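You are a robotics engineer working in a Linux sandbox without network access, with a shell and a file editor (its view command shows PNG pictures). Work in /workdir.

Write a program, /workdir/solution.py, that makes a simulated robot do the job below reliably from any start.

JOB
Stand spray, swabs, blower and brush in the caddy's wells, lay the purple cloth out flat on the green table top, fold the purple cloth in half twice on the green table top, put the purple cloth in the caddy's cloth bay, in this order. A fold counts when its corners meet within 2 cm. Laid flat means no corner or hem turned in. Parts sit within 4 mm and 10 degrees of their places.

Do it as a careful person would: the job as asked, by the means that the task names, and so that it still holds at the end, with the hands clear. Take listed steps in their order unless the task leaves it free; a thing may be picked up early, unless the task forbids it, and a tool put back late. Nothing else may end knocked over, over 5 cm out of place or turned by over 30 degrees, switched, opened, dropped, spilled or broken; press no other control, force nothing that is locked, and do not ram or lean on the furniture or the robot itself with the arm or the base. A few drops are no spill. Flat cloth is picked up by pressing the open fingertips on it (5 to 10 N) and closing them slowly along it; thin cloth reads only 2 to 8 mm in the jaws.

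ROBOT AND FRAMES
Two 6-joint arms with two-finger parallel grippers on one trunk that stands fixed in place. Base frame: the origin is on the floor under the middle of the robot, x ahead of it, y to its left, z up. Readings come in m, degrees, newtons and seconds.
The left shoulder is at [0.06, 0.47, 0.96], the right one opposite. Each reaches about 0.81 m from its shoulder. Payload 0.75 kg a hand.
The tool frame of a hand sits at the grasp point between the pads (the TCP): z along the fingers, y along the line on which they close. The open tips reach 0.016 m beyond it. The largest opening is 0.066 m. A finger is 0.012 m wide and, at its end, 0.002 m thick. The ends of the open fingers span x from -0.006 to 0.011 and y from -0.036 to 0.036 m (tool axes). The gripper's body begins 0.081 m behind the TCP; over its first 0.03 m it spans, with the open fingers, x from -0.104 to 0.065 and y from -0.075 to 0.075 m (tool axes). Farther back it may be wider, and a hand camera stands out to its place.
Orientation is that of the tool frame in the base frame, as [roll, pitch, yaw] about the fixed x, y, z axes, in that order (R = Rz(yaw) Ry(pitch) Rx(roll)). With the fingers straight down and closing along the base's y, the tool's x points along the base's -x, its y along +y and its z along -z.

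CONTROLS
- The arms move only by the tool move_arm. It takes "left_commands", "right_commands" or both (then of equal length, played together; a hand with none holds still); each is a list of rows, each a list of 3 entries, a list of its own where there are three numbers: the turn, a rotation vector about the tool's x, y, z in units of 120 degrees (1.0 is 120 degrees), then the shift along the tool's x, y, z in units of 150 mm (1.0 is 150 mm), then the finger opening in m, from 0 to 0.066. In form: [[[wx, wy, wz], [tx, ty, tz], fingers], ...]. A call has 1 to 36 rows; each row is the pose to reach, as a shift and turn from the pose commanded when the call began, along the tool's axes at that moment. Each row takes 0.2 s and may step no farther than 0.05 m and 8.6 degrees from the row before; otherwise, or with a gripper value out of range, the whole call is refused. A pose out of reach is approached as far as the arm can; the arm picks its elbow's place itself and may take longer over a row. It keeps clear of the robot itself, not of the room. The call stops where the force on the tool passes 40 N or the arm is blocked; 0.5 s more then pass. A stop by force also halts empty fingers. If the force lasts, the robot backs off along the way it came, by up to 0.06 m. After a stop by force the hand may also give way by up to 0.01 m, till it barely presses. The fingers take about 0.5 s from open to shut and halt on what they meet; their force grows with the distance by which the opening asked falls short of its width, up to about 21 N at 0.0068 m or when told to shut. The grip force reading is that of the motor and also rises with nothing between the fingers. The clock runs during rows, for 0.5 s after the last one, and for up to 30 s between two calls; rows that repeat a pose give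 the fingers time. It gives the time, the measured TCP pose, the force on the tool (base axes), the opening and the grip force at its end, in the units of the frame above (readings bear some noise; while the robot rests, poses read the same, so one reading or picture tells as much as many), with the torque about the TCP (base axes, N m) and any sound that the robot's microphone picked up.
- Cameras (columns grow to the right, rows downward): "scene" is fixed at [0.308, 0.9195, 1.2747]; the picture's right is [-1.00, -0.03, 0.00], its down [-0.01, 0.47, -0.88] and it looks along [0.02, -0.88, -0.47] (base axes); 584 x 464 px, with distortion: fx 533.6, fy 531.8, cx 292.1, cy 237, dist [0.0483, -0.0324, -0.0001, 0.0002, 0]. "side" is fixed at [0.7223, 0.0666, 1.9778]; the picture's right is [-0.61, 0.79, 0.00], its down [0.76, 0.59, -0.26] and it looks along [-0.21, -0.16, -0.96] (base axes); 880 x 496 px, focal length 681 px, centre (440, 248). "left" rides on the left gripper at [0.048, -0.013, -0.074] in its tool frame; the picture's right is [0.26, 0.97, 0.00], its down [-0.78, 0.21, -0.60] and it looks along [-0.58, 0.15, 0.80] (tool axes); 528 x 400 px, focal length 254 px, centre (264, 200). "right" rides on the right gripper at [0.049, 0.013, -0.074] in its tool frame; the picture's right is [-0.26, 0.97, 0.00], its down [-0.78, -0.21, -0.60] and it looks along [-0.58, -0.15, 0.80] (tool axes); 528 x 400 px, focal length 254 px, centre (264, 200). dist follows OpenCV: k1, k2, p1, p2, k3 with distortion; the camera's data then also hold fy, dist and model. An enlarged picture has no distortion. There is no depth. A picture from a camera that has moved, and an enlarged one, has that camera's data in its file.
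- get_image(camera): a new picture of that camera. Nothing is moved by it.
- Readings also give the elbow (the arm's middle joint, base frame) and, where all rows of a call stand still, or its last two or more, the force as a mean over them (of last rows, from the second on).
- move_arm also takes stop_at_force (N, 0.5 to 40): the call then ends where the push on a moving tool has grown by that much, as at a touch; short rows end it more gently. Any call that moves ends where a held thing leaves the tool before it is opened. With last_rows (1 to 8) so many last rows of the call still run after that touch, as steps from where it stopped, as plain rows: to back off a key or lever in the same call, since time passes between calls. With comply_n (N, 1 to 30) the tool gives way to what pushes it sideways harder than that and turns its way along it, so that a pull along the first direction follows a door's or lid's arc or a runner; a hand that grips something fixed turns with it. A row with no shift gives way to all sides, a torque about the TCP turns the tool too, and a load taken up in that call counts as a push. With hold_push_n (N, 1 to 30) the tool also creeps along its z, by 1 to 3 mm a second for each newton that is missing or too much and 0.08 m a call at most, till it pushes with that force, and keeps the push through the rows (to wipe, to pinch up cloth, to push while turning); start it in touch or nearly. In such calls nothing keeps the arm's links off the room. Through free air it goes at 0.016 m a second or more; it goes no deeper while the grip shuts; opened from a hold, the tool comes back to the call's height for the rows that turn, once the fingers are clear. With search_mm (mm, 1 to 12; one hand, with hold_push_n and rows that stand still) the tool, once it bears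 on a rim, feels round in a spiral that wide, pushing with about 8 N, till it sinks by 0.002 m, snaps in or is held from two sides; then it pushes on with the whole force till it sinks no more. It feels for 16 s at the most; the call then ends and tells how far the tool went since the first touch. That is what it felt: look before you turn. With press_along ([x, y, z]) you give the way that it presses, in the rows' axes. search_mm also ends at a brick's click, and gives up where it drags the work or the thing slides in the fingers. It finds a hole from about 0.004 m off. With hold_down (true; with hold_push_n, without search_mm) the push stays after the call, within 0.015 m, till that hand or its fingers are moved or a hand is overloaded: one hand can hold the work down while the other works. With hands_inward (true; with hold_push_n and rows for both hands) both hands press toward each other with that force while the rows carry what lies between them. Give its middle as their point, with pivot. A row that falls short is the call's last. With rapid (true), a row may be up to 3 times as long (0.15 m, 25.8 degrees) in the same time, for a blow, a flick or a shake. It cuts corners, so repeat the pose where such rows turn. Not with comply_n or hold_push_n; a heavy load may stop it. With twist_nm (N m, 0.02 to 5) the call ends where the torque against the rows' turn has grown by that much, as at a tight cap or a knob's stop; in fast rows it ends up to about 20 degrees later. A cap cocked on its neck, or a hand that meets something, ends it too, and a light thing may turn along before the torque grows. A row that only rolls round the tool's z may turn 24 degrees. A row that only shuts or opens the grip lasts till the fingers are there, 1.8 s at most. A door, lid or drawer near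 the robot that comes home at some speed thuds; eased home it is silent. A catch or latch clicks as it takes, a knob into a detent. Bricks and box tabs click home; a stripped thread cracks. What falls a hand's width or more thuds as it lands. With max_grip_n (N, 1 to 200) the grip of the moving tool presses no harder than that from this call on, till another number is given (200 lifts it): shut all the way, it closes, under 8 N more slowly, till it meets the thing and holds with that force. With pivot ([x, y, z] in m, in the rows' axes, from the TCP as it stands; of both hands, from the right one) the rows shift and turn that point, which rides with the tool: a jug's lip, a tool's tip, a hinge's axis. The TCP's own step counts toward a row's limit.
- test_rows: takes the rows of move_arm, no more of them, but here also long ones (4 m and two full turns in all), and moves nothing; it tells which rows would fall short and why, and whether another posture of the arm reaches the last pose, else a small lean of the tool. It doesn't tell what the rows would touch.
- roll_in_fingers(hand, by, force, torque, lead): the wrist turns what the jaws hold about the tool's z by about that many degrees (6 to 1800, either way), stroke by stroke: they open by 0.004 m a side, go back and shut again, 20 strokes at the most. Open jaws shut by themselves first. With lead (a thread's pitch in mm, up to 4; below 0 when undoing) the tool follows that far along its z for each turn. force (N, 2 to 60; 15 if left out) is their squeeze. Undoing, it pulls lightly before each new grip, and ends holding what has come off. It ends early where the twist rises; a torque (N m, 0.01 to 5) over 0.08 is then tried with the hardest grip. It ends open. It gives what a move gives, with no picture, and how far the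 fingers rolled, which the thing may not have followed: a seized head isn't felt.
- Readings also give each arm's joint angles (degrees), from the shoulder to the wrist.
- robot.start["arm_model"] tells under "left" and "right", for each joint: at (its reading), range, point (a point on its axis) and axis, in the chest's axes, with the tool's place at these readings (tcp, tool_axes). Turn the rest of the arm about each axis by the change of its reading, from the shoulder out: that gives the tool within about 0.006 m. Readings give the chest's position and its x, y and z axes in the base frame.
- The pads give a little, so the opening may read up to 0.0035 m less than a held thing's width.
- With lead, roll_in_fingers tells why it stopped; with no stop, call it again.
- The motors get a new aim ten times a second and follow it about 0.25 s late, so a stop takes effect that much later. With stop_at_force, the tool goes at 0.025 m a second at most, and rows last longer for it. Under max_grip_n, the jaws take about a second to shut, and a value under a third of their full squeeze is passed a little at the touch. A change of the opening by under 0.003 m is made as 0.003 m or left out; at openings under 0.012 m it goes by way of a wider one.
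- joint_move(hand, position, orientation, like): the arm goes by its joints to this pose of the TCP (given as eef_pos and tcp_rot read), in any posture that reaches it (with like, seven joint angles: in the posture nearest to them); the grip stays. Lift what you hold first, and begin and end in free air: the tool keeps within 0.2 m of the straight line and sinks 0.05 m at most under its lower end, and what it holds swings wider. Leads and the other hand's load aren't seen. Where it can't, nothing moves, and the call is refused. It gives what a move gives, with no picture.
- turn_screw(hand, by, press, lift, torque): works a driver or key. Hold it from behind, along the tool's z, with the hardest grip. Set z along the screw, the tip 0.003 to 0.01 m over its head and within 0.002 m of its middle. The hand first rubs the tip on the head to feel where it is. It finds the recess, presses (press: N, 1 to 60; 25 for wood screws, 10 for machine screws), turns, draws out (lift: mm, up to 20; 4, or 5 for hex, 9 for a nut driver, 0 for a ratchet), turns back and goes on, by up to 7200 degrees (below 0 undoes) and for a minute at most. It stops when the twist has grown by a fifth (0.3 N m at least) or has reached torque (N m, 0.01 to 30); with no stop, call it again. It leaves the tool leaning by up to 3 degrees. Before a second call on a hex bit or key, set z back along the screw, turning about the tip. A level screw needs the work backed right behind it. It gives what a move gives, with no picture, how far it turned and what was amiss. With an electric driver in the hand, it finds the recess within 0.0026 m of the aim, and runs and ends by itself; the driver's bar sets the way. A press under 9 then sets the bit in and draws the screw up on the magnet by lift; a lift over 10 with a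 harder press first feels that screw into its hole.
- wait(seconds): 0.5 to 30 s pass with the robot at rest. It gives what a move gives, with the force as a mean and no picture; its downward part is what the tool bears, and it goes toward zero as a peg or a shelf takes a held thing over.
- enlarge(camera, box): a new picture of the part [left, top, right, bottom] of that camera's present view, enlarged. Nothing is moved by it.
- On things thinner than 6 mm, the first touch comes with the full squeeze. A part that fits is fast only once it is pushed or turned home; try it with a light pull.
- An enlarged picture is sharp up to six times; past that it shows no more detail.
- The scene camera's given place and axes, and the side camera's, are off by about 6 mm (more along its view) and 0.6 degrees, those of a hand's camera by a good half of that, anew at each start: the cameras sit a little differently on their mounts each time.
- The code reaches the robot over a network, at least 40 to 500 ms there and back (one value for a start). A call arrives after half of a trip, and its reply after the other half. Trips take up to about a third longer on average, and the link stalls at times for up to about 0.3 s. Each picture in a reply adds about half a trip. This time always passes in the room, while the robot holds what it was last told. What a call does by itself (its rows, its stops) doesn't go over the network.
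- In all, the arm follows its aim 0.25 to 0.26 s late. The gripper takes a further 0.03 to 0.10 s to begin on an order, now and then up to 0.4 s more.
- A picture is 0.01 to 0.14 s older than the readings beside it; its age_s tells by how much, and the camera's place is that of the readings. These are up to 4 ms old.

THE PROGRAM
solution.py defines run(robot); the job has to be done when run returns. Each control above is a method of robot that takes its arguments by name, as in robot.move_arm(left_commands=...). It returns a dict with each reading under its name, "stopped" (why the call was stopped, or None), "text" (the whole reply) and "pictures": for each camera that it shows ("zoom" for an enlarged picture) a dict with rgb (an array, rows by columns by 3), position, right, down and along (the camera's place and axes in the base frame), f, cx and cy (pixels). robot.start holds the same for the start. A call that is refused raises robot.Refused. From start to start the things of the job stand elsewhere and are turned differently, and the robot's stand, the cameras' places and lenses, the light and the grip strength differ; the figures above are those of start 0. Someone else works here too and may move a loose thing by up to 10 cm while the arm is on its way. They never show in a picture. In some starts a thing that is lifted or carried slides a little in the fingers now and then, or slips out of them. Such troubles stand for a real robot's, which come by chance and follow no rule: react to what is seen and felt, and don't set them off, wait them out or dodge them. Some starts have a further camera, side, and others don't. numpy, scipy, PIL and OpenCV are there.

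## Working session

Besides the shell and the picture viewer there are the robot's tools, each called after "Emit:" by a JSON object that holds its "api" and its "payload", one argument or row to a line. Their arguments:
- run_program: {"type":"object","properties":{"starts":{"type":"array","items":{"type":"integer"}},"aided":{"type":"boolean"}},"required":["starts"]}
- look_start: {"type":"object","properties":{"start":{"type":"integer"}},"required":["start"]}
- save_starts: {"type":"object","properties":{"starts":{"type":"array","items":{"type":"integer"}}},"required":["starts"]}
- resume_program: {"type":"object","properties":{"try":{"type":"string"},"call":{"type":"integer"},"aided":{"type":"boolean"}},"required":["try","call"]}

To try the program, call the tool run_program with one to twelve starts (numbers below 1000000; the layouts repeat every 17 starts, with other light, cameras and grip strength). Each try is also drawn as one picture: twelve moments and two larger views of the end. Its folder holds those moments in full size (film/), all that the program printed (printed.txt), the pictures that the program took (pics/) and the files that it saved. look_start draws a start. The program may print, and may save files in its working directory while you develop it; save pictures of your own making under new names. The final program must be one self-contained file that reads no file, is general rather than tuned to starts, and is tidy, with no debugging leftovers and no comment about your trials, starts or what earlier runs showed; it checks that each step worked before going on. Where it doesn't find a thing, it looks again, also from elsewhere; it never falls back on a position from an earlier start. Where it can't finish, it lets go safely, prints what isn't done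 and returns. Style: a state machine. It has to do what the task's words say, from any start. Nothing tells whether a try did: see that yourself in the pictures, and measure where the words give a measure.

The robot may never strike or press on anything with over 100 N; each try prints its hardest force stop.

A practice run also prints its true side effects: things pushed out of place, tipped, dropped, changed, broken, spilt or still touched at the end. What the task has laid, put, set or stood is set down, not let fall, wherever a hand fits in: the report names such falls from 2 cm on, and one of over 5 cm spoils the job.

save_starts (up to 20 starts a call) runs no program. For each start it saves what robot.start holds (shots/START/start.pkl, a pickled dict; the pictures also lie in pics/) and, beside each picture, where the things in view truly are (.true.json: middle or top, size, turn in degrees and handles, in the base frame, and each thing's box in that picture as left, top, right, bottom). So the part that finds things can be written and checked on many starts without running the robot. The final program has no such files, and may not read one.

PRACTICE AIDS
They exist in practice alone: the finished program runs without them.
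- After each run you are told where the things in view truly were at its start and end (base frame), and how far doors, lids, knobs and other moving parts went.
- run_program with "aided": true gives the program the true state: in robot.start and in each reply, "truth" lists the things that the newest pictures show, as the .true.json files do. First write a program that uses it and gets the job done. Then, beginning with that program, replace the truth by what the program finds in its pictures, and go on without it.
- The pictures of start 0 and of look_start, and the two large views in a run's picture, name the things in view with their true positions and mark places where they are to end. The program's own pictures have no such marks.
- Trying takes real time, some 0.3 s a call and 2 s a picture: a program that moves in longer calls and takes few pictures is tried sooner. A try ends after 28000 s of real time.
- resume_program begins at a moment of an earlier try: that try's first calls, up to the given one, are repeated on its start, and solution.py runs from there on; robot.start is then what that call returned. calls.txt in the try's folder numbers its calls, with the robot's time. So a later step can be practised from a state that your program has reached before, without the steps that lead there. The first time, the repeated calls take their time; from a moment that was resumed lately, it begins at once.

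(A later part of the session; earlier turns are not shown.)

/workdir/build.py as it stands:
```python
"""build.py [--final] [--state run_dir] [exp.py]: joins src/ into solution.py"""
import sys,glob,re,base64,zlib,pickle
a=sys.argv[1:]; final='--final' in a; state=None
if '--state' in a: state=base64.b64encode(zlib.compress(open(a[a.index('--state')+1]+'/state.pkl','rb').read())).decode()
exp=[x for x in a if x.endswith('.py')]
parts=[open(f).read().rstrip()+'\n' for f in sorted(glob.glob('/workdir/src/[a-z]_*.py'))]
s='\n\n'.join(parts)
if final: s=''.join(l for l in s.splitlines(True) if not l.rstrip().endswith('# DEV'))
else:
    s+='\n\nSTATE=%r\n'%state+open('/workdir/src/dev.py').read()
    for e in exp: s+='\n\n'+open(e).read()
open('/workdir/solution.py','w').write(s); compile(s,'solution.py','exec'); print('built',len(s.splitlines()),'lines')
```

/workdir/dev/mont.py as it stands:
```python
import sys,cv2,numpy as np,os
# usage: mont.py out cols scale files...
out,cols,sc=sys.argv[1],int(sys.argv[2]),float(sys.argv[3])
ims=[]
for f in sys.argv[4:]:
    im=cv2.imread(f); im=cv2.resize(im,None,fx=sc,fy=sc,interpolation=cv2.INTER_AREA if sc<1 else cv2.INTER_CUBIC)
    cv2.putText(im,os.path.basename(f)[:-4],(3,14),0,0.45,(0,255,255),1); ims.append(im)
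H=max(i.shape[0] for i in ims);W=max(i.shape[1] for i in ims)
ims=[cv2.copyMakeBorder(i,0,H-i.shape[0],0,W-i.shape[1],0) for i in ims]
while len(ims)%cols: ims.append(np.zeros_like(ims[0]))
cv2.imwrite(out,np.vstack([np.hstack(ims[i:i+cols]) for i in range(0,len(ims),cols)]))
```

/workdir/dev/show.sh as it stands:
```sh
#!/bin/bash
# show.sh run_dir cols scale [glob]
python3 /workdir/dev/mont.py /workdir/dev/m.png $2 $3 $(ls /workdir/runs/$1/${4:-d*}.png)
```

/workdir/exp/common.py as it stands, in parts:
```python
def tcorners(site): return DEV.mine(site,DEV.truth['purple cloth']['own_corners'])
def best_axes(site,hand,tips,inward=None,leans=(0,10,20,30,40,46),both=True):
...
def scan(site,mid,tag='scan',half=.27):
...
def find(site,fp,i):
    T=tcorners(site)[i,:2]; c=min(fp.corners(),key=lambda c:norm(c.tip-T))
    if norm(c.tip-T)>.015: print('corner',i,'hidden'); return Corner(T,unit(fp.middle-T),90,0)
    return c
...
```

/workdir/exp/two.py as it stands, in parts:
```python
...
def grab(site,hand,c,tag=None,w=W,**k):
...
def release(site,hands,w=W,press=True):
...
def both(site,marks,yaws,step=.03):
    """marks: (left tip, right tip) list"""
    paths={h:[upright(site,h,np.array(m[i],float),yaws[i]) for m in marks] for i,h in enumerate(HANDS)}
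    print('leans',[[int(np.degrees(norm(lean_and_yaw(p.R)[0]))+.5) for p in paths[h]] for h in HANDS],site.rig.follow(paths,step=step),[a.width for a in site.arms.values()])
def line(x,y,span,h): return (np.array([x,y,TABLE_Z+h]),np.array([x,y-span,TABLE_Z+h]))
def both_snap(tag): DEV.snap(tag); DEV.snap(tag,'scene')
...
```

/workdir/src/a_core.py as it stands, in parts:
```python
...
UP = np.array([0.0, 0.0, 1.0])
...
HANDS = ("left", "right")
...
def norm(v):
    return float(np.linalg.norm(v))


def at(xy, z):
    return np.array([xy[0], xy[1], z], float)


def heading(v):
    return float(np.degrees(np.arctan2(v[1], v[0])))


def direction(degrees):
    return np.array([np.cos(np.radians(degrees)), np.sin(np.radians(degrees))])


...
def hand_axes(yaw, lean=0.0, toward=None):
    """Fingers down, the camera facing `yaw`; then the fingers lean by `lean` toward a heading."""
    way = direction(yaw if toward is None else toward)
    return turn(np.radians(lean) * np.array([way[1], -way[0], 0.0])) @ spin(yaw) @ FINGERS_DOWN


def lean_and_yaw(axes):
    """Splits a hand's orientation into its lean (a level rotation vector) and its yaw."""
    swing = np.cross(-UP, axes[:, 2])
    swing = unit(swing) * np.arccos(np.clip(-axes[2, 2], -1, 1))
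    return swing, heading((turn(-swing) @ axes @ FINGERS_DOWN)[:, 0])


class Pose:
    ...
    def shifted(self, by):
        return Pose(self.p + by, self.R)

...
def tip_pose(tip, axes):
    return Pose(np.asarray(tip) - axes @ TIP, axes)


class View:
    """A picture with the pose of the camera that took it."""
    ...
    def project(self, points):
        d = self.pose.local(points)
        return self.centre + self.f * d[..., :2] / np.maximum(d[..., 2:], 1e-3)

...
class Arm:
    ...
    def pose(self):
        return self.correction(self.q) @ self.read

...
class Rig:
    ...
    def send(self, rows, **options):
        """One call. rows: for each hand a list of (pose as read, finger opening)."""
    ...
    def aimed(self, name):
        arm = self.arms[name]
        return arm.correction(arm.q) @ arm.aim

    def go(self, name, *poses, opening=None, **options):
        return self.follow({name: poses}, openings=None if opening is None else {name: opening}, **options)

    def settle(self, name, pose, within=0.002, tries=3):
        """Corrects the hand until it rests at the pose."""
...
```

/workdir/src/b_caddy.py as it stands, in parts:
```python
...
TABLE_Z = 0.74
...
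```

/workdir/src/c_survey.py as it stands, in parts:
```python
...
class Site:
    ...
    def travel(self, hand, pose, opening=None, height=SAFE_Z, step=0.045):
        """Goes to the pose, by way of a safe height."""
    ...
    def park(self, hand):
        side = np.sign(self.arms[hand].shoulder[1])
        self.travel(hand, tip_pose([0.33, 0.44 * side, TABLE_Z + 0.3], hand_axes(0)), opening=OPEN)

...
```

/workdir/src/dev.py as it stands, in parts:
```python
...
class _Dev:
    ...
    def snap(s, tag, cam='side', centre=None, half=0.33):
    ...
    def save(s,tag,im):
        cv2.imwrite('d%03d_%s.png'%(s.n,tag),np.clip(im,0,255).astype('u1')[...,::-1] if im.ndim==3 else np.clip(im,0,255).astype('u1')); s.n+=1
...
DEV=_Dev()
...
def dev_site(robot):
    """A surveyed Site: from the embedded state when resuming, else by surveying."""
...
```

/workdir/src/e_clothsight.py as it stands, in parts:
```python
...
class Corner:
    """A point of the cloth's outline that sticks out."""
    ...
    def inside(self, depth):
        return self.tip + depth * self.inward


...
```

Emit:
{"api": "resume_program", "payload": {
  "try": "017_start3",
  "call": 160,
  "aided": true
}}

```text
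start 3: the program ran to its end; ended at 369 s after 40 calls; force stops 0; side effects: none; picture: runs/018_start3/film.png
truly, at the start (base frame, m): blue spray bottle middle [0.345, 0.308, 0.79], turned 56.0 degrees; white swab pot middle [0.314, 0.147, 0.777], turned -174.0 degrees; red dust blower middle [0.334, 0.236, 0.794], turned -68.0 degrees; dusting brush middle [0.306, 0.041, 0.793], turned -149.0 degrees; purple cloth middle [0.588, -0.215, 0.753], its own corners [[0.579, -0.1, 0.75], [0.541, -0.179, 0.741], [0.562, -0.341, 0.741], [0.681, -0.206, 0.741]], 24% lying open; green table top top [0.536, -0.108, 0.74], turned 90.0 degrees; caddy's cloth bay top [0.5, 0.126, 0.744], turned -90.0 degrees; yellow cleaning caddy middle [0.5, 0.19, 0.753], turned -90.0 degrees
truly, at the end (base frame, m): blue spray bottle middle [0.345, 0.308, 0.79], turned 56.0 degrees; white swab pot middle [0.314, 0.147, 0.777], turned -174.0 degrees; red dust blower middle [0.334, 0.236, 0.794], turned -68.0 degrees; dusting brush middle [0.306, 0.041, 0.793], turned -149.0 degrees; purple cloth middle [0.535, -0.149, 0.747], its own corners [[0.434, 0.02, 0.762], [0.582, -0.076, 0.742], [0.527, -0.265, 0.744], [0.42, -0.239, 0.74]], 64% lying open; green table top top [0.536, -0.108, 0.74], turned 90.0 degrees; caddy's cloth bay top [0.5, 0.126, 0.744], turned -90.0 degrees; yellow cleaning caddy middle [0.5, 0.19, 0.753], turned -90.0 degrees
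scan area 0.70 True open 0.64 [[0.482, -0.023, 0.741], [0.312, -0.081, 0.741], [0.328, -0.188, 0.741], [0.568, -0.271, 0.743]]
     None [ 0.312 -0.232] q0.20 a93 b1.3 c0.3 r4.5 u0.109 d47.1
     None [ 0.549 -0.293] q0.11 a101 b1.6 c0.3 r4.7 u0.114 d29.8
grab left [ 0.346 -0.055] yaw -60 lean 10 tilt 0.1 0.0017 31.5 z 0.016
grab right [ 0.345 -0.224] yaw 37 lean 0 tilt -0.1 0.0017 31.0 z 0.029
pair [ 0.344  -0.0501  0.7605] [ 0.338  -0.2278  0.7693] 0.17800995278209558 [-60.13493505189986, 37.30947911455113] 1.9523489849950124
leans [[5, 20, 25], [0, 0, 0]] None [0.0017, 0.0017]
  snap 3 hang [[0.287, -0.037, 0.881], [0.287, -0.079, 1.055], [0.249, -0.283, 1.052], [0.349, -0.258, 0.849]] 0.14 1.117 {}
  snap 4 hang [[0.283, -0.042, 0.881], [0.286, -0.08, 1.056], [0.248, -0.282, 1.052], [0.351, -0.26, 0.85]] 0.14 1.117 {}
leans [[20, 20, 30, 55], [0, 0, 0, 0]] None [0.0017, 0.0017]
  snap 5 laid [[0.428, 0.019, 0.761], [0.573, -0.095, 0.754], [0.523, -0.261, 0.742], [0.42, -0.239, 0.74]] 0.54 0.817 {}
  snap 6 laid [[0.428, 0.019, 0.761], [0.573, -0.095, 0.754], [0.523, -0.261, 0.742], [0.42, -0.239, 0.74]] 0.54 0.817 {}
scan area 0.70 True open 0.64 [[0.432, 0.023, 0.762], [0.579, -0.074, 0.742], [0.524, -0.263, 0.744], [0.417, -0.236, 0.74]]
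     0 [0.441 0.028] q0.03 a84 b0.3 c0.6 r9.4 u0.081 d10.9
```

```bash
cd /workdir && dev/show.sh 018_start3 4 0.75; tail -1 runs/018_start3/calls.txt
```

```text
200 368.9 s wait
```

View /workdir/dev/m.png

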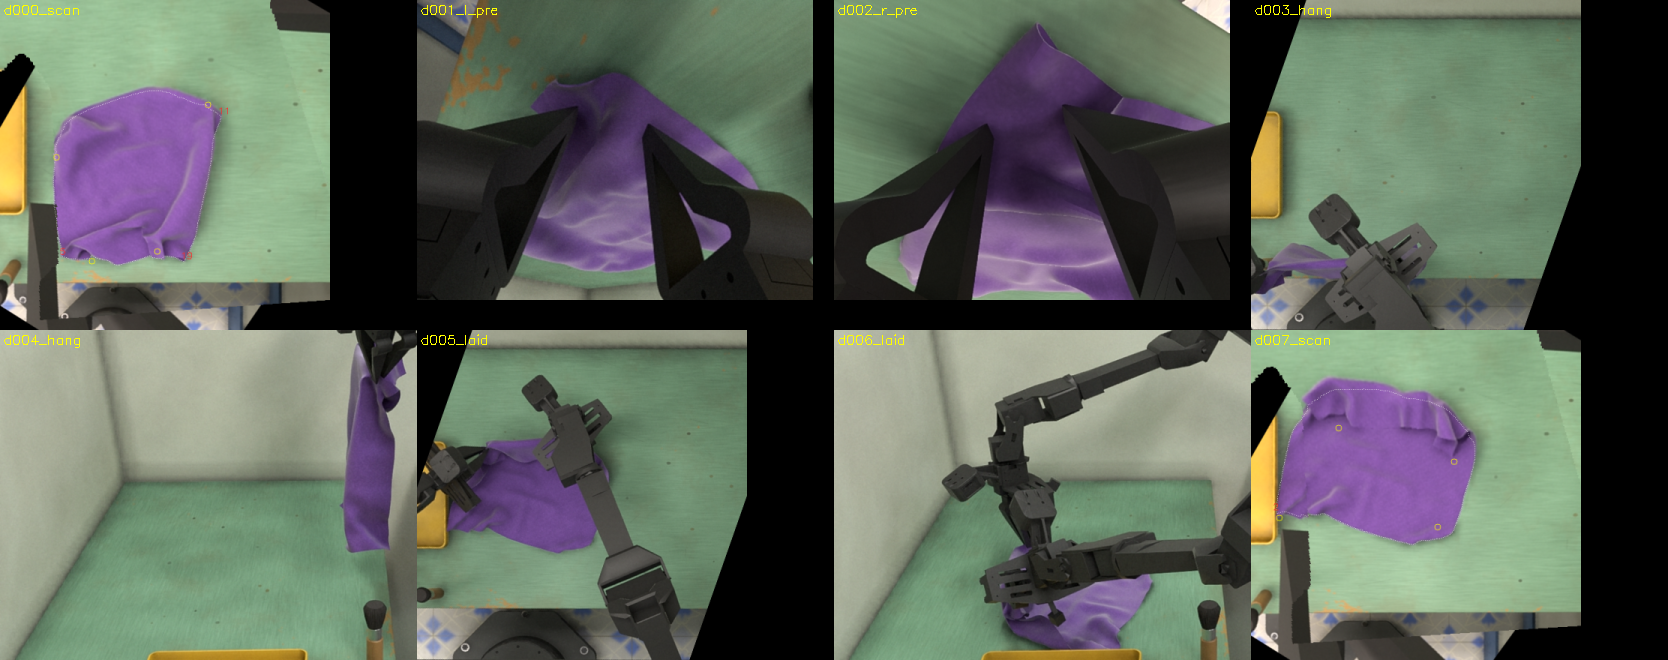

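```bash
cd /workdir && cat >> exp/two.py <<'E'
def untuck(site,tip,inward,depth=.085,high=.06,back=.07,along=True):
    rig=site.rig; g=np.array(tip)+depth*inward; b=heading(inward)+(90 if along else 0)
    R=best_axes(site,'right',[g,g+back*inward],b)
    grab(site,'right',None,pose=(g,R))
    rig.go('right',tip_pose(at(g+.2*back*inward,TABLE_Z+high),R),step=.025); both_snap('up')
    rig.go('right',tip_pose(at(g+back*inward,TABLE_Z+.012),R),step=.025)
    release(site,['right'],press=False)
E
cat > exp/e10.py <<'E'
def run(robot):
    site=dev_site(robot); rig=site.rig
    untuck(site,[.398,-.363],direction(55))
    fp=scan(site,np.array([.47,-.2]))
E
python3 build.py --state runs/007_start3 exp/common.py exp/two.py exp/e10.py
```

```text
built 1067 lines
```

Emit:
{"api": "resume_program", "payload": {
  "try": "016_start3",
  "call": 114,
  "aided": true
}}

```text
start 3: the program ran to its end; ended at 221 s after 19 calls; force stops 0; side effects: none; picture: runs/019_start3/film.png
truly, at the start (base frame, m): blue spray bottle middle [0.345, 0.308, 0.79], turned 56.0 degrees; white swab pot middle [0.314, 0.147, 0.777], turned -174.0 degrees; red dust blower middle [0.334, 0.236, 0.794], turned -68.0 degrees; dusting brush middle [0.306, 0.041, 0.793], turned -149.0 degrees; purple cloth middle [0.588, -0.215, 0.753], its own corners [[0.579, -0.1, 0.75], [0.541, -0.179, 0.741], [0.562, -0.341, 0.741], [0.681, -0.206, 0.741]], 24% lying open; green table top top [0.536, -0.108, 0.74], turned 90.0 degrees; caddy's cloth bay top [0.5, 0.126, 0.744], turned -90.0 degrees; yellow cleaning caddy middle [0.5, 0.19, 0.753], turned -90.0 degrees
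truly, at the end (base frame, m): blue spray bottle middle [0.345, 0.308, 0.79], turned 56.0 degrees; white swab pot middle [0.314, 0.147, 0.777], turned -174.0 degrees; red dust blower middle [0.334, 0.236, 0.794], turned -68.0 degrees; dusting brush middle [0.306, 0.041, 0.793], turned -149.0 degrees; purple cloth middle [0.499, -0.222, 0.751], its own corners [[0.608, -0.065, 0.742], [0.335, -0.156, 0.741], [0.407, -0.288, 0.758], [0.54, -0.322, 0.741]], 51% lying open; green table top top [0.536, -0.108, 0.74], turned 90.0 degrees; caddy's cloth bay top [0.5, 0.126, 0.744], turned -90.0 degrees; yellow cleaning caddy middle [0.5, 0.19, 0.753], turned -90.0 degrees
grab right [ 0.447 -0.293] yaw -35 lean 0 tilt 0.1 0.0015 30.4 z 0.026
  snap 0 up [[0.608, -0.065, 0.742], [0.334, -0.153, 0.741], [0.422, -0.332, 0.741], [0.543, -0.321, 0.741]] 0.54 0.807 {}
  snap 1 up [[0.608, -0.065, 0.742], [0.335, -0.155, 0.741], [0.421, -0.333, 0.742], [0.543, -0.321, 0.741]] 0.54 0.807 {}
scan area 0.54 True open 0.51 [[0.605, -0.063, 0.742], [0.332, -0.153, 0.741], [0.404, -0.285, 0.758], [0.537, -0.32, 0.741]]
     1 [ 0.338 -0.153] q0.30 a104 b1.5 c0.1 r3.9 u0.015 d5.2
     2 [ 0.411 -0.285] q0.01 a104 b1.1 c1.0 r8.5 u0.117 d7.2
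     0 [ 0.599 -0.064] q0.00 a61 b0.6 c1.2 r9.2 u0.140 d6.3
```

```bash
cd /workdir && dev/show.sh 019_start3 3 0.9; tail -1 runs/019_start3/calls.txt
```

```text
133 221.3 s wait
```

View /workdir/dev/m.png

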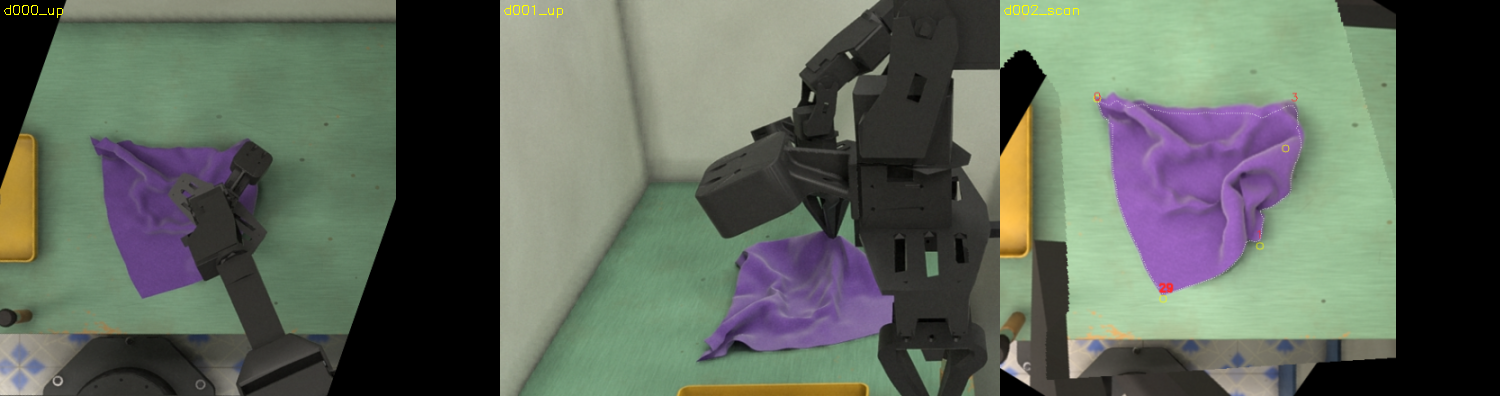

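```bash
cd /workdir && cat > exp/e11.py <<'E'
def zoom(site,tag,c,half=(.13,.24)):
    p=DEV.fixed['scene']; v=View(dict(p,rgb=np.zeros((1,1,3),'u1'))); H,W=p['shape']
    q=v.project(np.array([np.array(c)+[a*half[0],0,b*half[1]] for a in(-1,1) for b in(-1,1)])); lo=np.clip(q.min(0),0,[W,H]); hi=np.clip(q.max(0),0,[W,H])
    r=DEV.robot.enlarge(camera='scene',box=[int(lo[0]),int(lo[1]),int(hi[0]),int(hi[1])]); im=r['pictures']['zoom']['rgb']; DEV.save(tag,im)
    t=[t for t in r.get('truth',[]) if t['name']=='purple cloth']
    if t: print(tag,((np.array(t[0]['own_corners'])-site.arms['right'].pose.tip)*1000).round().astype(int).tolist())
def run(robot):
    site=dev_site(robot); rig=site.rig
    c=Corner(np.array([.565,-.335]),direction(45),90,1); fp=scan(site,np.array([.58,-.22])); c=find(site,fp,2)
    grab(site,'right',c,w=.035); y=lean_and_yaw(site.arms['right'].pose.R)[1]
    P=lambda yaw,h=.43,lean=0,to=0:tip_pose([.5,-.25,TABLE_Z+h],hand_axes(yaw,lean,to))
    rig.go('right',P(y,.2),P(y),step=.03)
    for yaw in (90,0,-90): rig.go('right',P(yaw),rest=6); zoom(site,'y%d'%yaw,[.5,-.25,TABLE_Z+.22])
    rig.go('right',P(0,lean=60,to=0),rest=6); zoom(site,'fwd',[.5,-.25,TABLE_Z+.22])
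    rig.go('right',P(-90,lean=0),P(-150,lean=60,to=30),rest=6); zoom(site,'back',[.5,-.25,TABLE_Z+.22])
E
python3 build.py --state runs/007_start3 exp/common.py exp/two.py exp/e11.py
```

```text
built 1078 lines
```

Emit:
{"api": "resume_program", "payload": {
  "try": "007_start3",
  "call": 39,
  "aided": true
}}

```text
start 3: the program ran to its end; ended at 104 s after 23 calls; force stops 0; side effects: cc cloth is still touched; picture: runs/020_start3/film.png
truly, at the start (base frame, m): blue spray bottle middle [0.345, 0.308, 0.79], turned 56.0 degrees; white swab pot middle [0.314, 0.147, 0.777], turned -174.0 degrees; red dust blower middle [0.334, 0.236, 0.794], turned -68.0 degrees; dusting brush middle [0.306, 0.041, 0.793], turned -149.0 degrees; purple cloth middle [0.588, -0.215, 0.753], its own corners [[0.579, -0.1, 0.75], [0.541, -0.179, 0.741], [0.562, -0.341, 0.741], [0.681, -0.206, 0.741]], 24% lying open; green table top top [0.536, -0.108, 0.74], turned 90.0 degrees; caddy's cloth bay top [0.5, 0.126, 0.744], turned -90.0 degrees; yellow cleaning caddy middle [0.5, 0.19, 0.753], turned -90.0 degrees
truly, at the end (base frame, m): blue spray bottle middle [0.345, 0.308, 0.79], turned 56.0 degrees; white swab pot middle [0.314, 0.147, 0.777], turned -174.0 degrees; red dust blower middle [0.334, 0.236, 0.794], turned -68.0 degrees; dusting brush middle [0.306, 0.041, 0.793], turned -149.0 degrees; purple cloth middle [0.402, -0.233, 0.968], its own corners [[0.42, -0.262, 0.763], [0.385, -0.205, 0.897], [0.391, -0.218, 1.203], [0.448, -0.185, 0.91]], 9% lying open; green table top top [0.536, -0.108, 0.74], turned 90.0 degrees; caddy's cloth bay top [0.5, 0.126, 0.744], turned -90.0 degrees; yellow cleaning caddy middle [0.5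, 0.19, 0.753], turned -90.0 degrees
scan area 0.25 True open 0.24 [[0.576, -0.098, 0.75], [0.538, -0.177, 0.741], [0.559, -0.339, 0.741], [0.678, -0.204, 0.741]]
     2 [ 0.565 -0.337] q0.70 a84 b2.7 c0.4 r1.9 u0.013 d6.1
     None [ 0.699 -0.219] q0.10 a103 b2.8 c0.9 r6.3 u0.027 d25.4
     0 [ 0.584 -0.094] q0.00 a54 b2.6 c1.0 r3.7 u0.070 d8.0
grab right [ 0.588 -0.313] yaw 46 lean 0 tilt -0.3 0.0023 4.9 z 0.017
y90 [[7, 60, -394], [-20, -4, -268], [1, -39, 5], [-49, -8, -261]]
y0 [[58, -11, -395], [1, 16, -269], [-33, -4, 0], [-3, 45, -262]]
y-90 [[58, -16, -395], [5, 25, -268], [-33, -4, 0], [2, 54, -260]]
fwd [[-17, 45, -383], [28, -8, -253], [3, -25, -30], [-30, -23, -250]]
back [[21, -33, -412], [-16, 22, -279], [-10, 11, 27], [45, 47, -266]]
```

```bash
cd /workdir && dev/show.sh 020_start3 5 1.0 'd00[1-9]*'; tail -1 runs/020_start3/calls.txt
```

```text
62 103.6 s enlarge
```

View /workdir/dev/m.png

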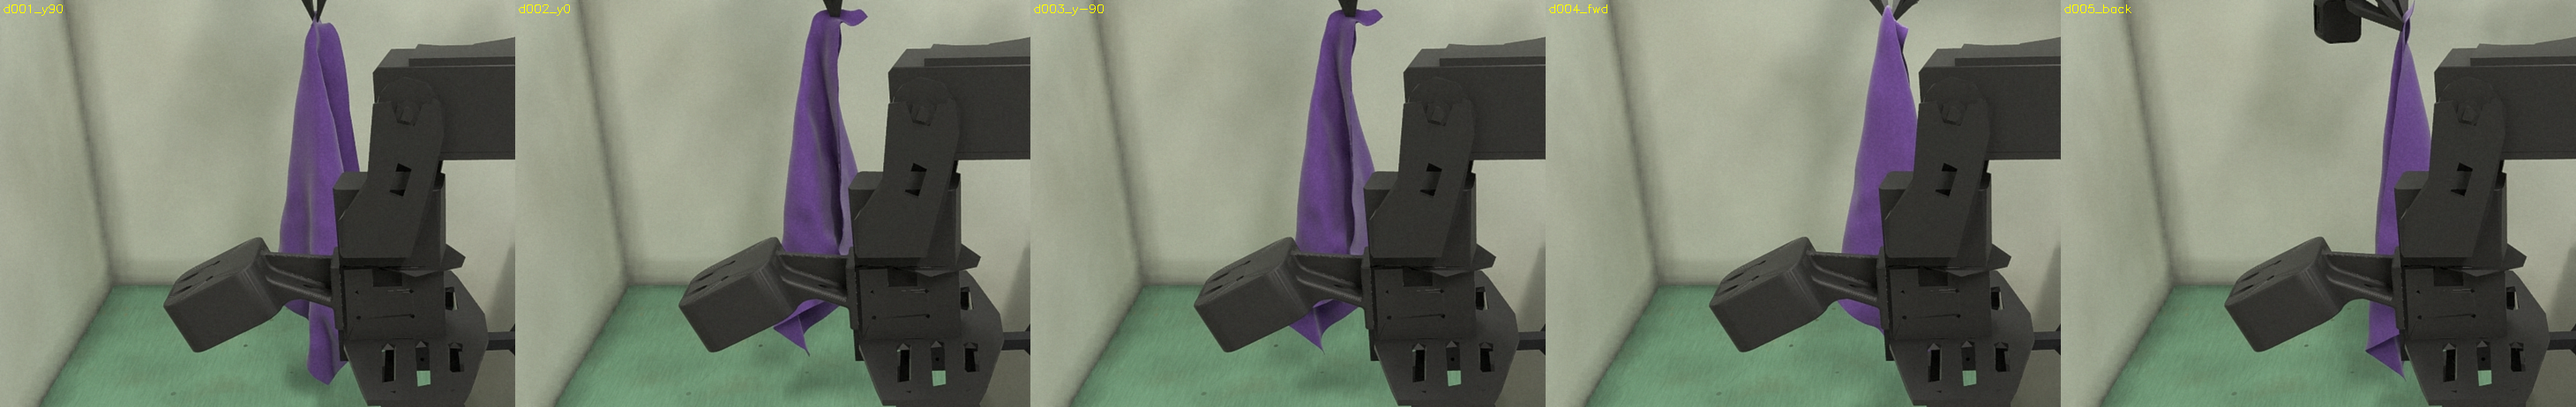

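```bash
cd /workdir
cat > exp/e12.py <<'E'
def run(robot):
    site=dev_site(robot); rig=site.rig; near=site.table.low[0]+.01; yl=-.04
    fp=scan(site,np.array([.47,-.2])); A=find(site,fp,1); B=find(site,fp,2)
    print(heading(A.inward),heading(B.inward))
    grab(site,'right',None,tag='r',pose=(B.inside(.014),hand_axes(heading(B.inward))),w=.03)
    rig.go('right',tip_pose([.38,-.36,TABLE_Z+.03],hand_axes(80)),step=.02)
    DEV.snap('moved'); T=tcorners(site); A.tip=A.tip+T[1,:2]-[.332,-.153]
    grab(site,'left',A,tag='l',want=-45,flip=False,w=.035)
    yaws=[-90,90]; span=.265; x=near+.33
    both(site,[line(.38,-.12,span-.02,.1),line(.47,-.07,span,.25),line(x-.04,yl,span,.33),line(x,yl,span,.33)],yaws); both_snap('hang')
    both(site,[line(x,yl,span,.29),line(x-.1,yl,span,.19),line(x-.2,yl,span,.09),line(x-.27,yl,span,.03),line(x-.3,yl,span,.008)],yaws); both_snap('laid')
    release(site,HANDS,press=False,w=.05); site.park('left')
    fp=scan(site,np.array([.47,-.2]))
E
python3 build.py --state runs/007_start3 exp/common.py exp/two.py exp/e12.py
```

```text
built 1076 lines
```

Emit:
{"api": "resume_program", "payload": {
  "try": "019_start3",
  "call": 133,
  "aided": true
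}}

```text
start 3: the program ran to its end; ended at 307 s after 43 calls; force stops 0; side effects: none; picture: runs/021_start3/film.png
truly, at the start (base frame, m): blue spray bottle middle [0.345, 0.308, 0.79], turned 56.0 degrees; white swab pot middle [0.314, 0.147, 0.777], turned -174.0 degrees; red dust blower middle [0.334, 0.236, 0.794], turned -68.0 degrees; dusting brush middle [0.306, 0.041, 0.793], turned -149.0 degrees; purple cloth middle [0.588, -0.215, 0.753], its own corners [[0.579, -0.1, 0.75], [0.541, -0.179, 0.741], [0.562, -0.341, 0.741], [0.681, -0.206, 0.741]], 24% lying open; green table top top [0.536, -0.108, 0.74], turned 90.0 degrees; caddy's cloth bay top [0.5, 0.126, 0.744], turned -90.0 degrees; yellow cleaning caddy middle [0.5, 0.19, 0.753], turned -90.0 degrees
truly, at the end (base frame, m): blue spray bottle middle [0.345, 0.308, 0.79], turned 56.0 degrees; white swab pot middle [0.314, 0.147, 0.777], turned -174.0 degrees; red dust blower middle [0.334, 0.236, 0.794], turned -68.0 degrees; dusting brush middle [0.306, 0.041, 0.793], turned -149.0 degrees; purple cloth middle [0.438, -0.159, 0.744], its own corners [[0.573, 0.013, 0.741], [0.323, -0.024, 0.741], [0.326, -0.327, 0.743], [0.558, -0.274, 0.762]], 84% lying open; green table top top [0.536, -0.108, 0.74], turned 90.0 degrees; caddy's cloth bay top [0.5, 0.126, 0.744], turned -90.0 degrees; yellow cleaning caddy middle [0.5, 0.19, 0.753], turned -90.0 degrees
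scan area 0.54 True open 0.51 [[0.605, -0.063, 0.742], [0.332, -0.153, 0.741], [0.404, -0.285, 0.758], [0.537, -0.32, 0.741]]
     1 [ 0.337 -0.153] q0.33 a105 b1.2 c0.1 r3.4 u0.015 d4.7
     2 [ 0.411 -0.285] q0.01 a102 b1.1 c1.1 r8.5 u0.118 d6.8
     0 [ 0.6   -0.063] q0.00 a58 b1.2 c1.1 r8.7 u0.140 d5.4
-18.5726592359667 42.839031390296505
grab right [ 0.421 -0.276] yaw 43 lean 0 tilt -0.3 0.0023 4.7 z 0.026
  snap 2 moved [[0.608, -0.066, 0.742], [0.332, -0.151, 0.741], [0.382, -0.383, 0.776], [0.53, -0.322, 0.741]] 0.56 0.795 {}
grab left [ 0.361 -0.148] yaw -64 lean 38 tilt -0.1 0.0019 30.6 z 0.014
leans [[25, 35, 55, 65], [0, 0, 10, 20]] None [0.0017, 0.0023]
  snap 4 hang [[0.6, -0.023, 0.816], [0.617, -0.046, 1.062], [0.616, -0.333, 1.079], [0.636, -0.31, 0.836]] 0.12 1.097 {}
  snap 5 hang [[0.588, -0.023, 0.818], [0.617, -0.046, 1.062], [0.616, -0.333, 1.079], [0.637, -0.309, 0.835]] 0.11 1.097 {}
leans [[60, 30, 10, 0, 0], [15, 0, 0, 0, 0]] None [0.0019, 0.0023]
  snap 6 laid [[0.573, 0.013, 0.741], [0.319, -0.026, 0.741], [0.326, -0.326, 0.761], [0.558, -0.274, 0.762]] 0.82 0.777 {}
  snap 7 laid [[0.573, 0.013, 0.741], [0.319, -0.026, 0.741], [0.326, -0.326, 0.761], [0.558, -0.274, 0.762]] 0.82 0.777 {}
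scan area 0.91 True open 0.84 [[0.571, 0.015, 0.741], [0.321, -0.021, 0.741], [0.323, -0.324, 0.743], [0.555, -0.272, 0.762]]
     0 [0.571 0.017] q0.68 a87 b1.2 c0.2 r0.0 u0.066 d1.7
     2 [ 0.321 -0.325] q0.00 a42 b6.8 c0.4 r2.8 u0.136 d2.7
```

```bash
cd /workdir && dev/show.sh 021_start3 4 0.75 'd00[1-9]*'; tail -1 runs/021_start3/calls.txt
```

```text
176 306.7 s wait
```

View /workdir/dev/m.png

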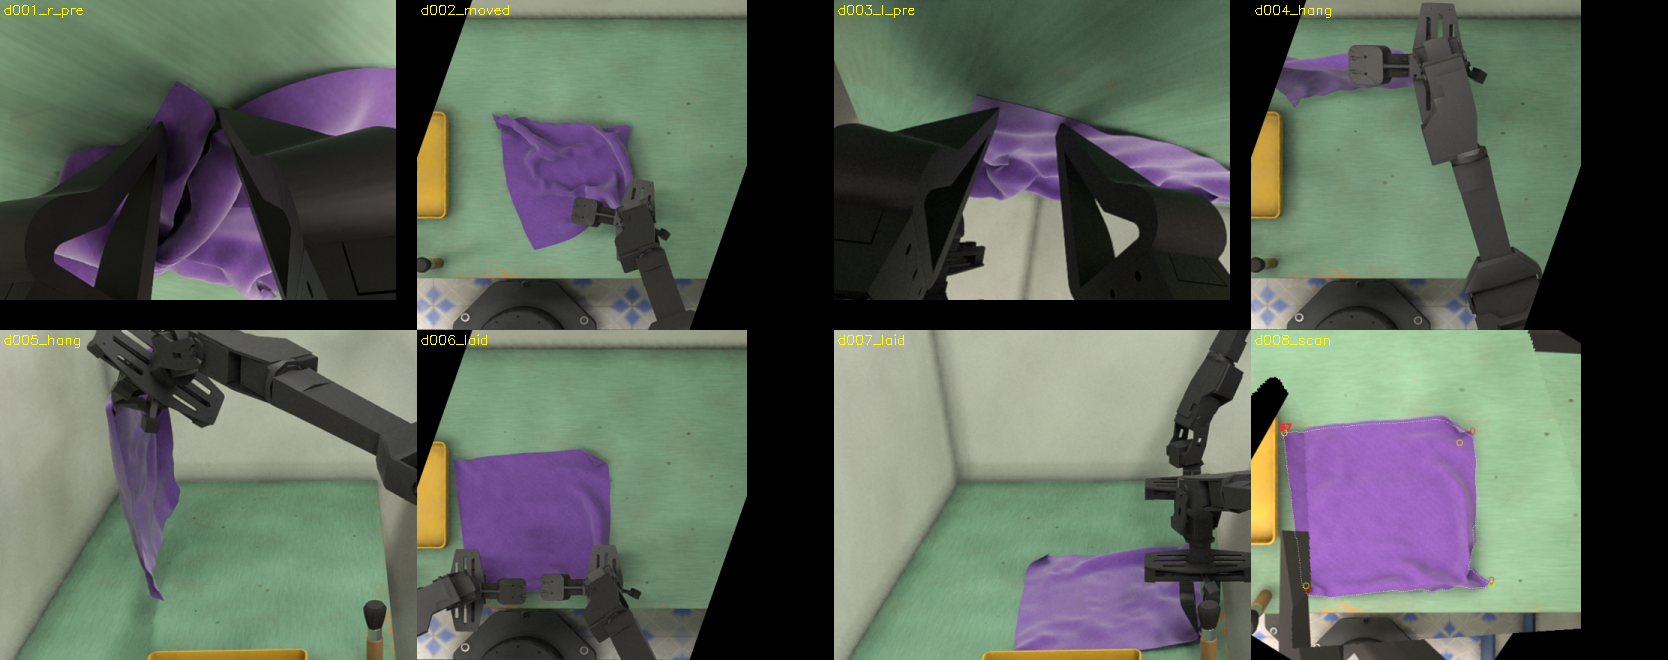

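```bash
cd /workdir
cat >> exp/two.py <<'E'
def slide(site,hand,a,b,push=3,w=0,yaw=None):
    rig=site.rig; arm=site.arms[hand]; a,b=np.array(a),np.array(b); R=best_axes(site,hand,[a,b],yaw)
    site.travel(hand,tip_pose(at(a,TABLE_Z+.04),R),opening=w,height=TABLE_Z+.07); arm.aim=arm.read
    low=tip_pose(at(a,TABLE_Z+.008),R); rig.go(hand,low,step=.02); rig.settle(hand,low,tries=1); p0=arm.pose.tip
    o=dict(hold_push_n=push,press_along=(-UP@arm.aim.R).tolist())
    rig.send({hand:[(arm.aim,w)]*4},**o); p1=arm.pose.tip; n=int(norm(b-a)/.01)+1
    rig.send({hand:[(arm.aim.shifted(at((b-a)*(i+1)/n,0)),w) for i in range(n)]},**o); p2=arm.pose.tip; f=arm.force
    rig.go(hand,rig.aimed(hand).shifted(UP*.06),step=.025); arm.aim=arm.read
    print('slide',a.round(3),((b-a)*1e3).round(),'did',((p1-p0)*1e3).round(),((p2-p1)*1e3).round(),f)
E
cat > exp/e13.py <<'E'
def run(robot):
    site=dev_site(robot); rig=site.rig; DEV.snap('s'); T=tcorners(site)[:,:2]
    a=T[3]+[-.03,.02]; R=hand_axes(20)
    site.travel('right',tip_pose(at(a,TABLE_Z+.04),R),opening=0); rig.go('right',tip_pose(at(a,TABLE_Z+.006),R)); rig.settle('right',tip_pose(at(a,TABLE_Z+.006),R))
    rig.go('right',tip_pose(at(a+[.11,-.07],TABLE_Z+.006),R),step=.015); rig.go('right',tip_pose(at(a+[.11,-.07],TABLE_Z+.06),R)); DEV.snap('wiped'); T=tcorners(site)[:,:2]
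    a=T[0]+[-.015,-.015]; slide(site,'right',a,a+[.05,-.01]); DEV.snap('s0'); T=tcorners(site)[:,:2]
    a=T[3]+[-.015,.015]; slide(site,'right',a,a+[.03,-.01]); DEV.snap('s3'); T=tcorners(site)[:,:2]
    a=T[2]+[.012,.012]; slide(site,'right',a,a+[-.01,-.01]); DEV.snap('s2'); T=tcorners(site)[:,:2]
    a=T[1]+[.012,-.012]; slide(site,'right',a,a+[-.02,.015]); DEV.snap('s1')
    fp=scan(site,np.array([.47,-.17]))
E
python3 build.py --state runs/007_start3 exp/common.py exp/two.py exp/e13.py
```

```text
built 1082 lines
```

Emit:
{"api": "resume_program", "payload": {
  "try": "021_start3",
  "call": 176,
  "aided": true
}}

```text
start 3: the program ran to its end; ended at 362 s after 42 calls; force stops 0; side effects: none; picture: runs/022_start3/film.png
truly, at the start (base frame, m): blue spray bottle middle [0.345, 0.308, 0.79], turned 56.0 degrees; white swab pot middle [0.314, 0.147, 0.777], turned -174.0 degrees; red dust blower middle [0.334, 0.236, 0.794], turned -68.0 degrees; dusting brush middle [0.306, 0.041, 0.793], turned -149.0 degrees; purple cloth middle [0.588, -0.215, 0.753], its own corners [[0.579, -0.1, 0.75], [0.541, -0.179, 0.741], [0.562, -0.341, 0.741], [0.681, -0.206, 0.741]], 24% lying open; green table top top [0.536, -0.108, 0.74], turned 90.0 degrees; caddy's cloth bay top [0.5, 0.126, 0.744], turned -90.0 degrees; yellow cleaning caddy middle [0.5, 0.19, 0.753], turned -90.0 degrees
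truly, at the end (base frame, m): blue spray bottle middle [0.345, 0.308, 0.79], turned 56.0 degrees; white swab pot middle [0.314, 0.147, 0.777], turned -174.0 degrees; red dust blower middle [0.334, 0.236, 0.794], turned -68.0 degrees; dusting brush middle [0.306, 0.041, 0.793], turned -149.0 degrees; purple cloth middle [0.457, -0.144, 0.742], its own corners [[0.607, 0.02, 0.741], [0.356, -0.002, 0.741], [0.302, -0.307, 0.743], [0.589, -0.275, 0.769]], 92% lying open; green table top top [0.536, -0.108, 0.74], turned 90.0 degrees; caddy's cloth bay top [0.5, 0.126, 0.744], turned -90.0 degrees; yellow cleaning caddy middle [0.5, 0.19, 0.753], turned -90.0 degrees
  snap 0 s [[0.573, 0.013, 0.741], [0.323, -0.024, 0.741], [0.326, -0.327, 0.743], [0.558, -0.274, 0.762]] 0.84 0.764 {}
  snap 1 wiped [[0.573, 0.012, 0.741], [0.323, -0.024, 0.741], [0.326, -0.327, 0.743], [0.574, -0.286, 0.77]] 0.84 0.77 {}
slide [ 0.556 -0.001] [ 50. -10.] did [ 3.  3. -3.] [47. -6.  0.] [-8.7 -4.9  6.5]
  snap 2 s0 [[0.624, 0.001, 0.741], [0.369, 0.006, 0.741], [0.295, -0.293, 0.75], [0.585, -0.296, 0.766]] 0.9 0.766 {}
slide [ 0.567 -0.279] [ 30. -10.] did [ 2.  1. -4.] [29. -4.  0.] [-10.9  -3.7   6.4]
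  snap 3 s3 [[0.628, 0.006, 0.741], [0.373, -0.007, 0.741], [0.315, -0.31, 0.746], [0.601, -0.291, 0.769]] 0.92 0.769 {}
slide [ 0.324 -0.295] [-10. -10.] did [-0. -0. -5.] [-5. -5. -2.] [5.6 4.9 6.4]
  snap 4 s2 [[0.625, 0.001, 0.741], [0.373, -0.011, 0.741], [0.308, -0.316, 0.743], [0.598, -0.292, 0.769]] 0.92 0.769 {}
slide [ 0.383 -0.02 ] [-20.  15.] did [-0. -0. -6.] [-18.  14.  -0.] [-4.8 -9.2  4. ]
  snap 5 s1 [[0.607, 0.02, 0.741], [0.356, -0.002, 0.741], [0.302, -0.307, 0.743], [0.589, -0.275, 0.769]] 0.92 0.769 {}
scan area 1.02 False open 0.92 [[0.605, 0.022, 0.741], [0.354, 0.001, 0.741], [0.299, -0.304, 0.743], [0.586, -0.273, 0.769]]
     2 [ 0.304 -0.302] q0.72 a82 b1.8 c0.2 r0.7 u0.024 d4.9
     0 [0.608 0.021] q0.16 a106 b0.4 c1.0 r0.0 u0.092 d3.7
```

```bash
cd /workdir && dev/show.sh 022_start3 4 0.9; tail -1 runs/022_start3/calls.txt
```

```text
218 361.9 s wait
```

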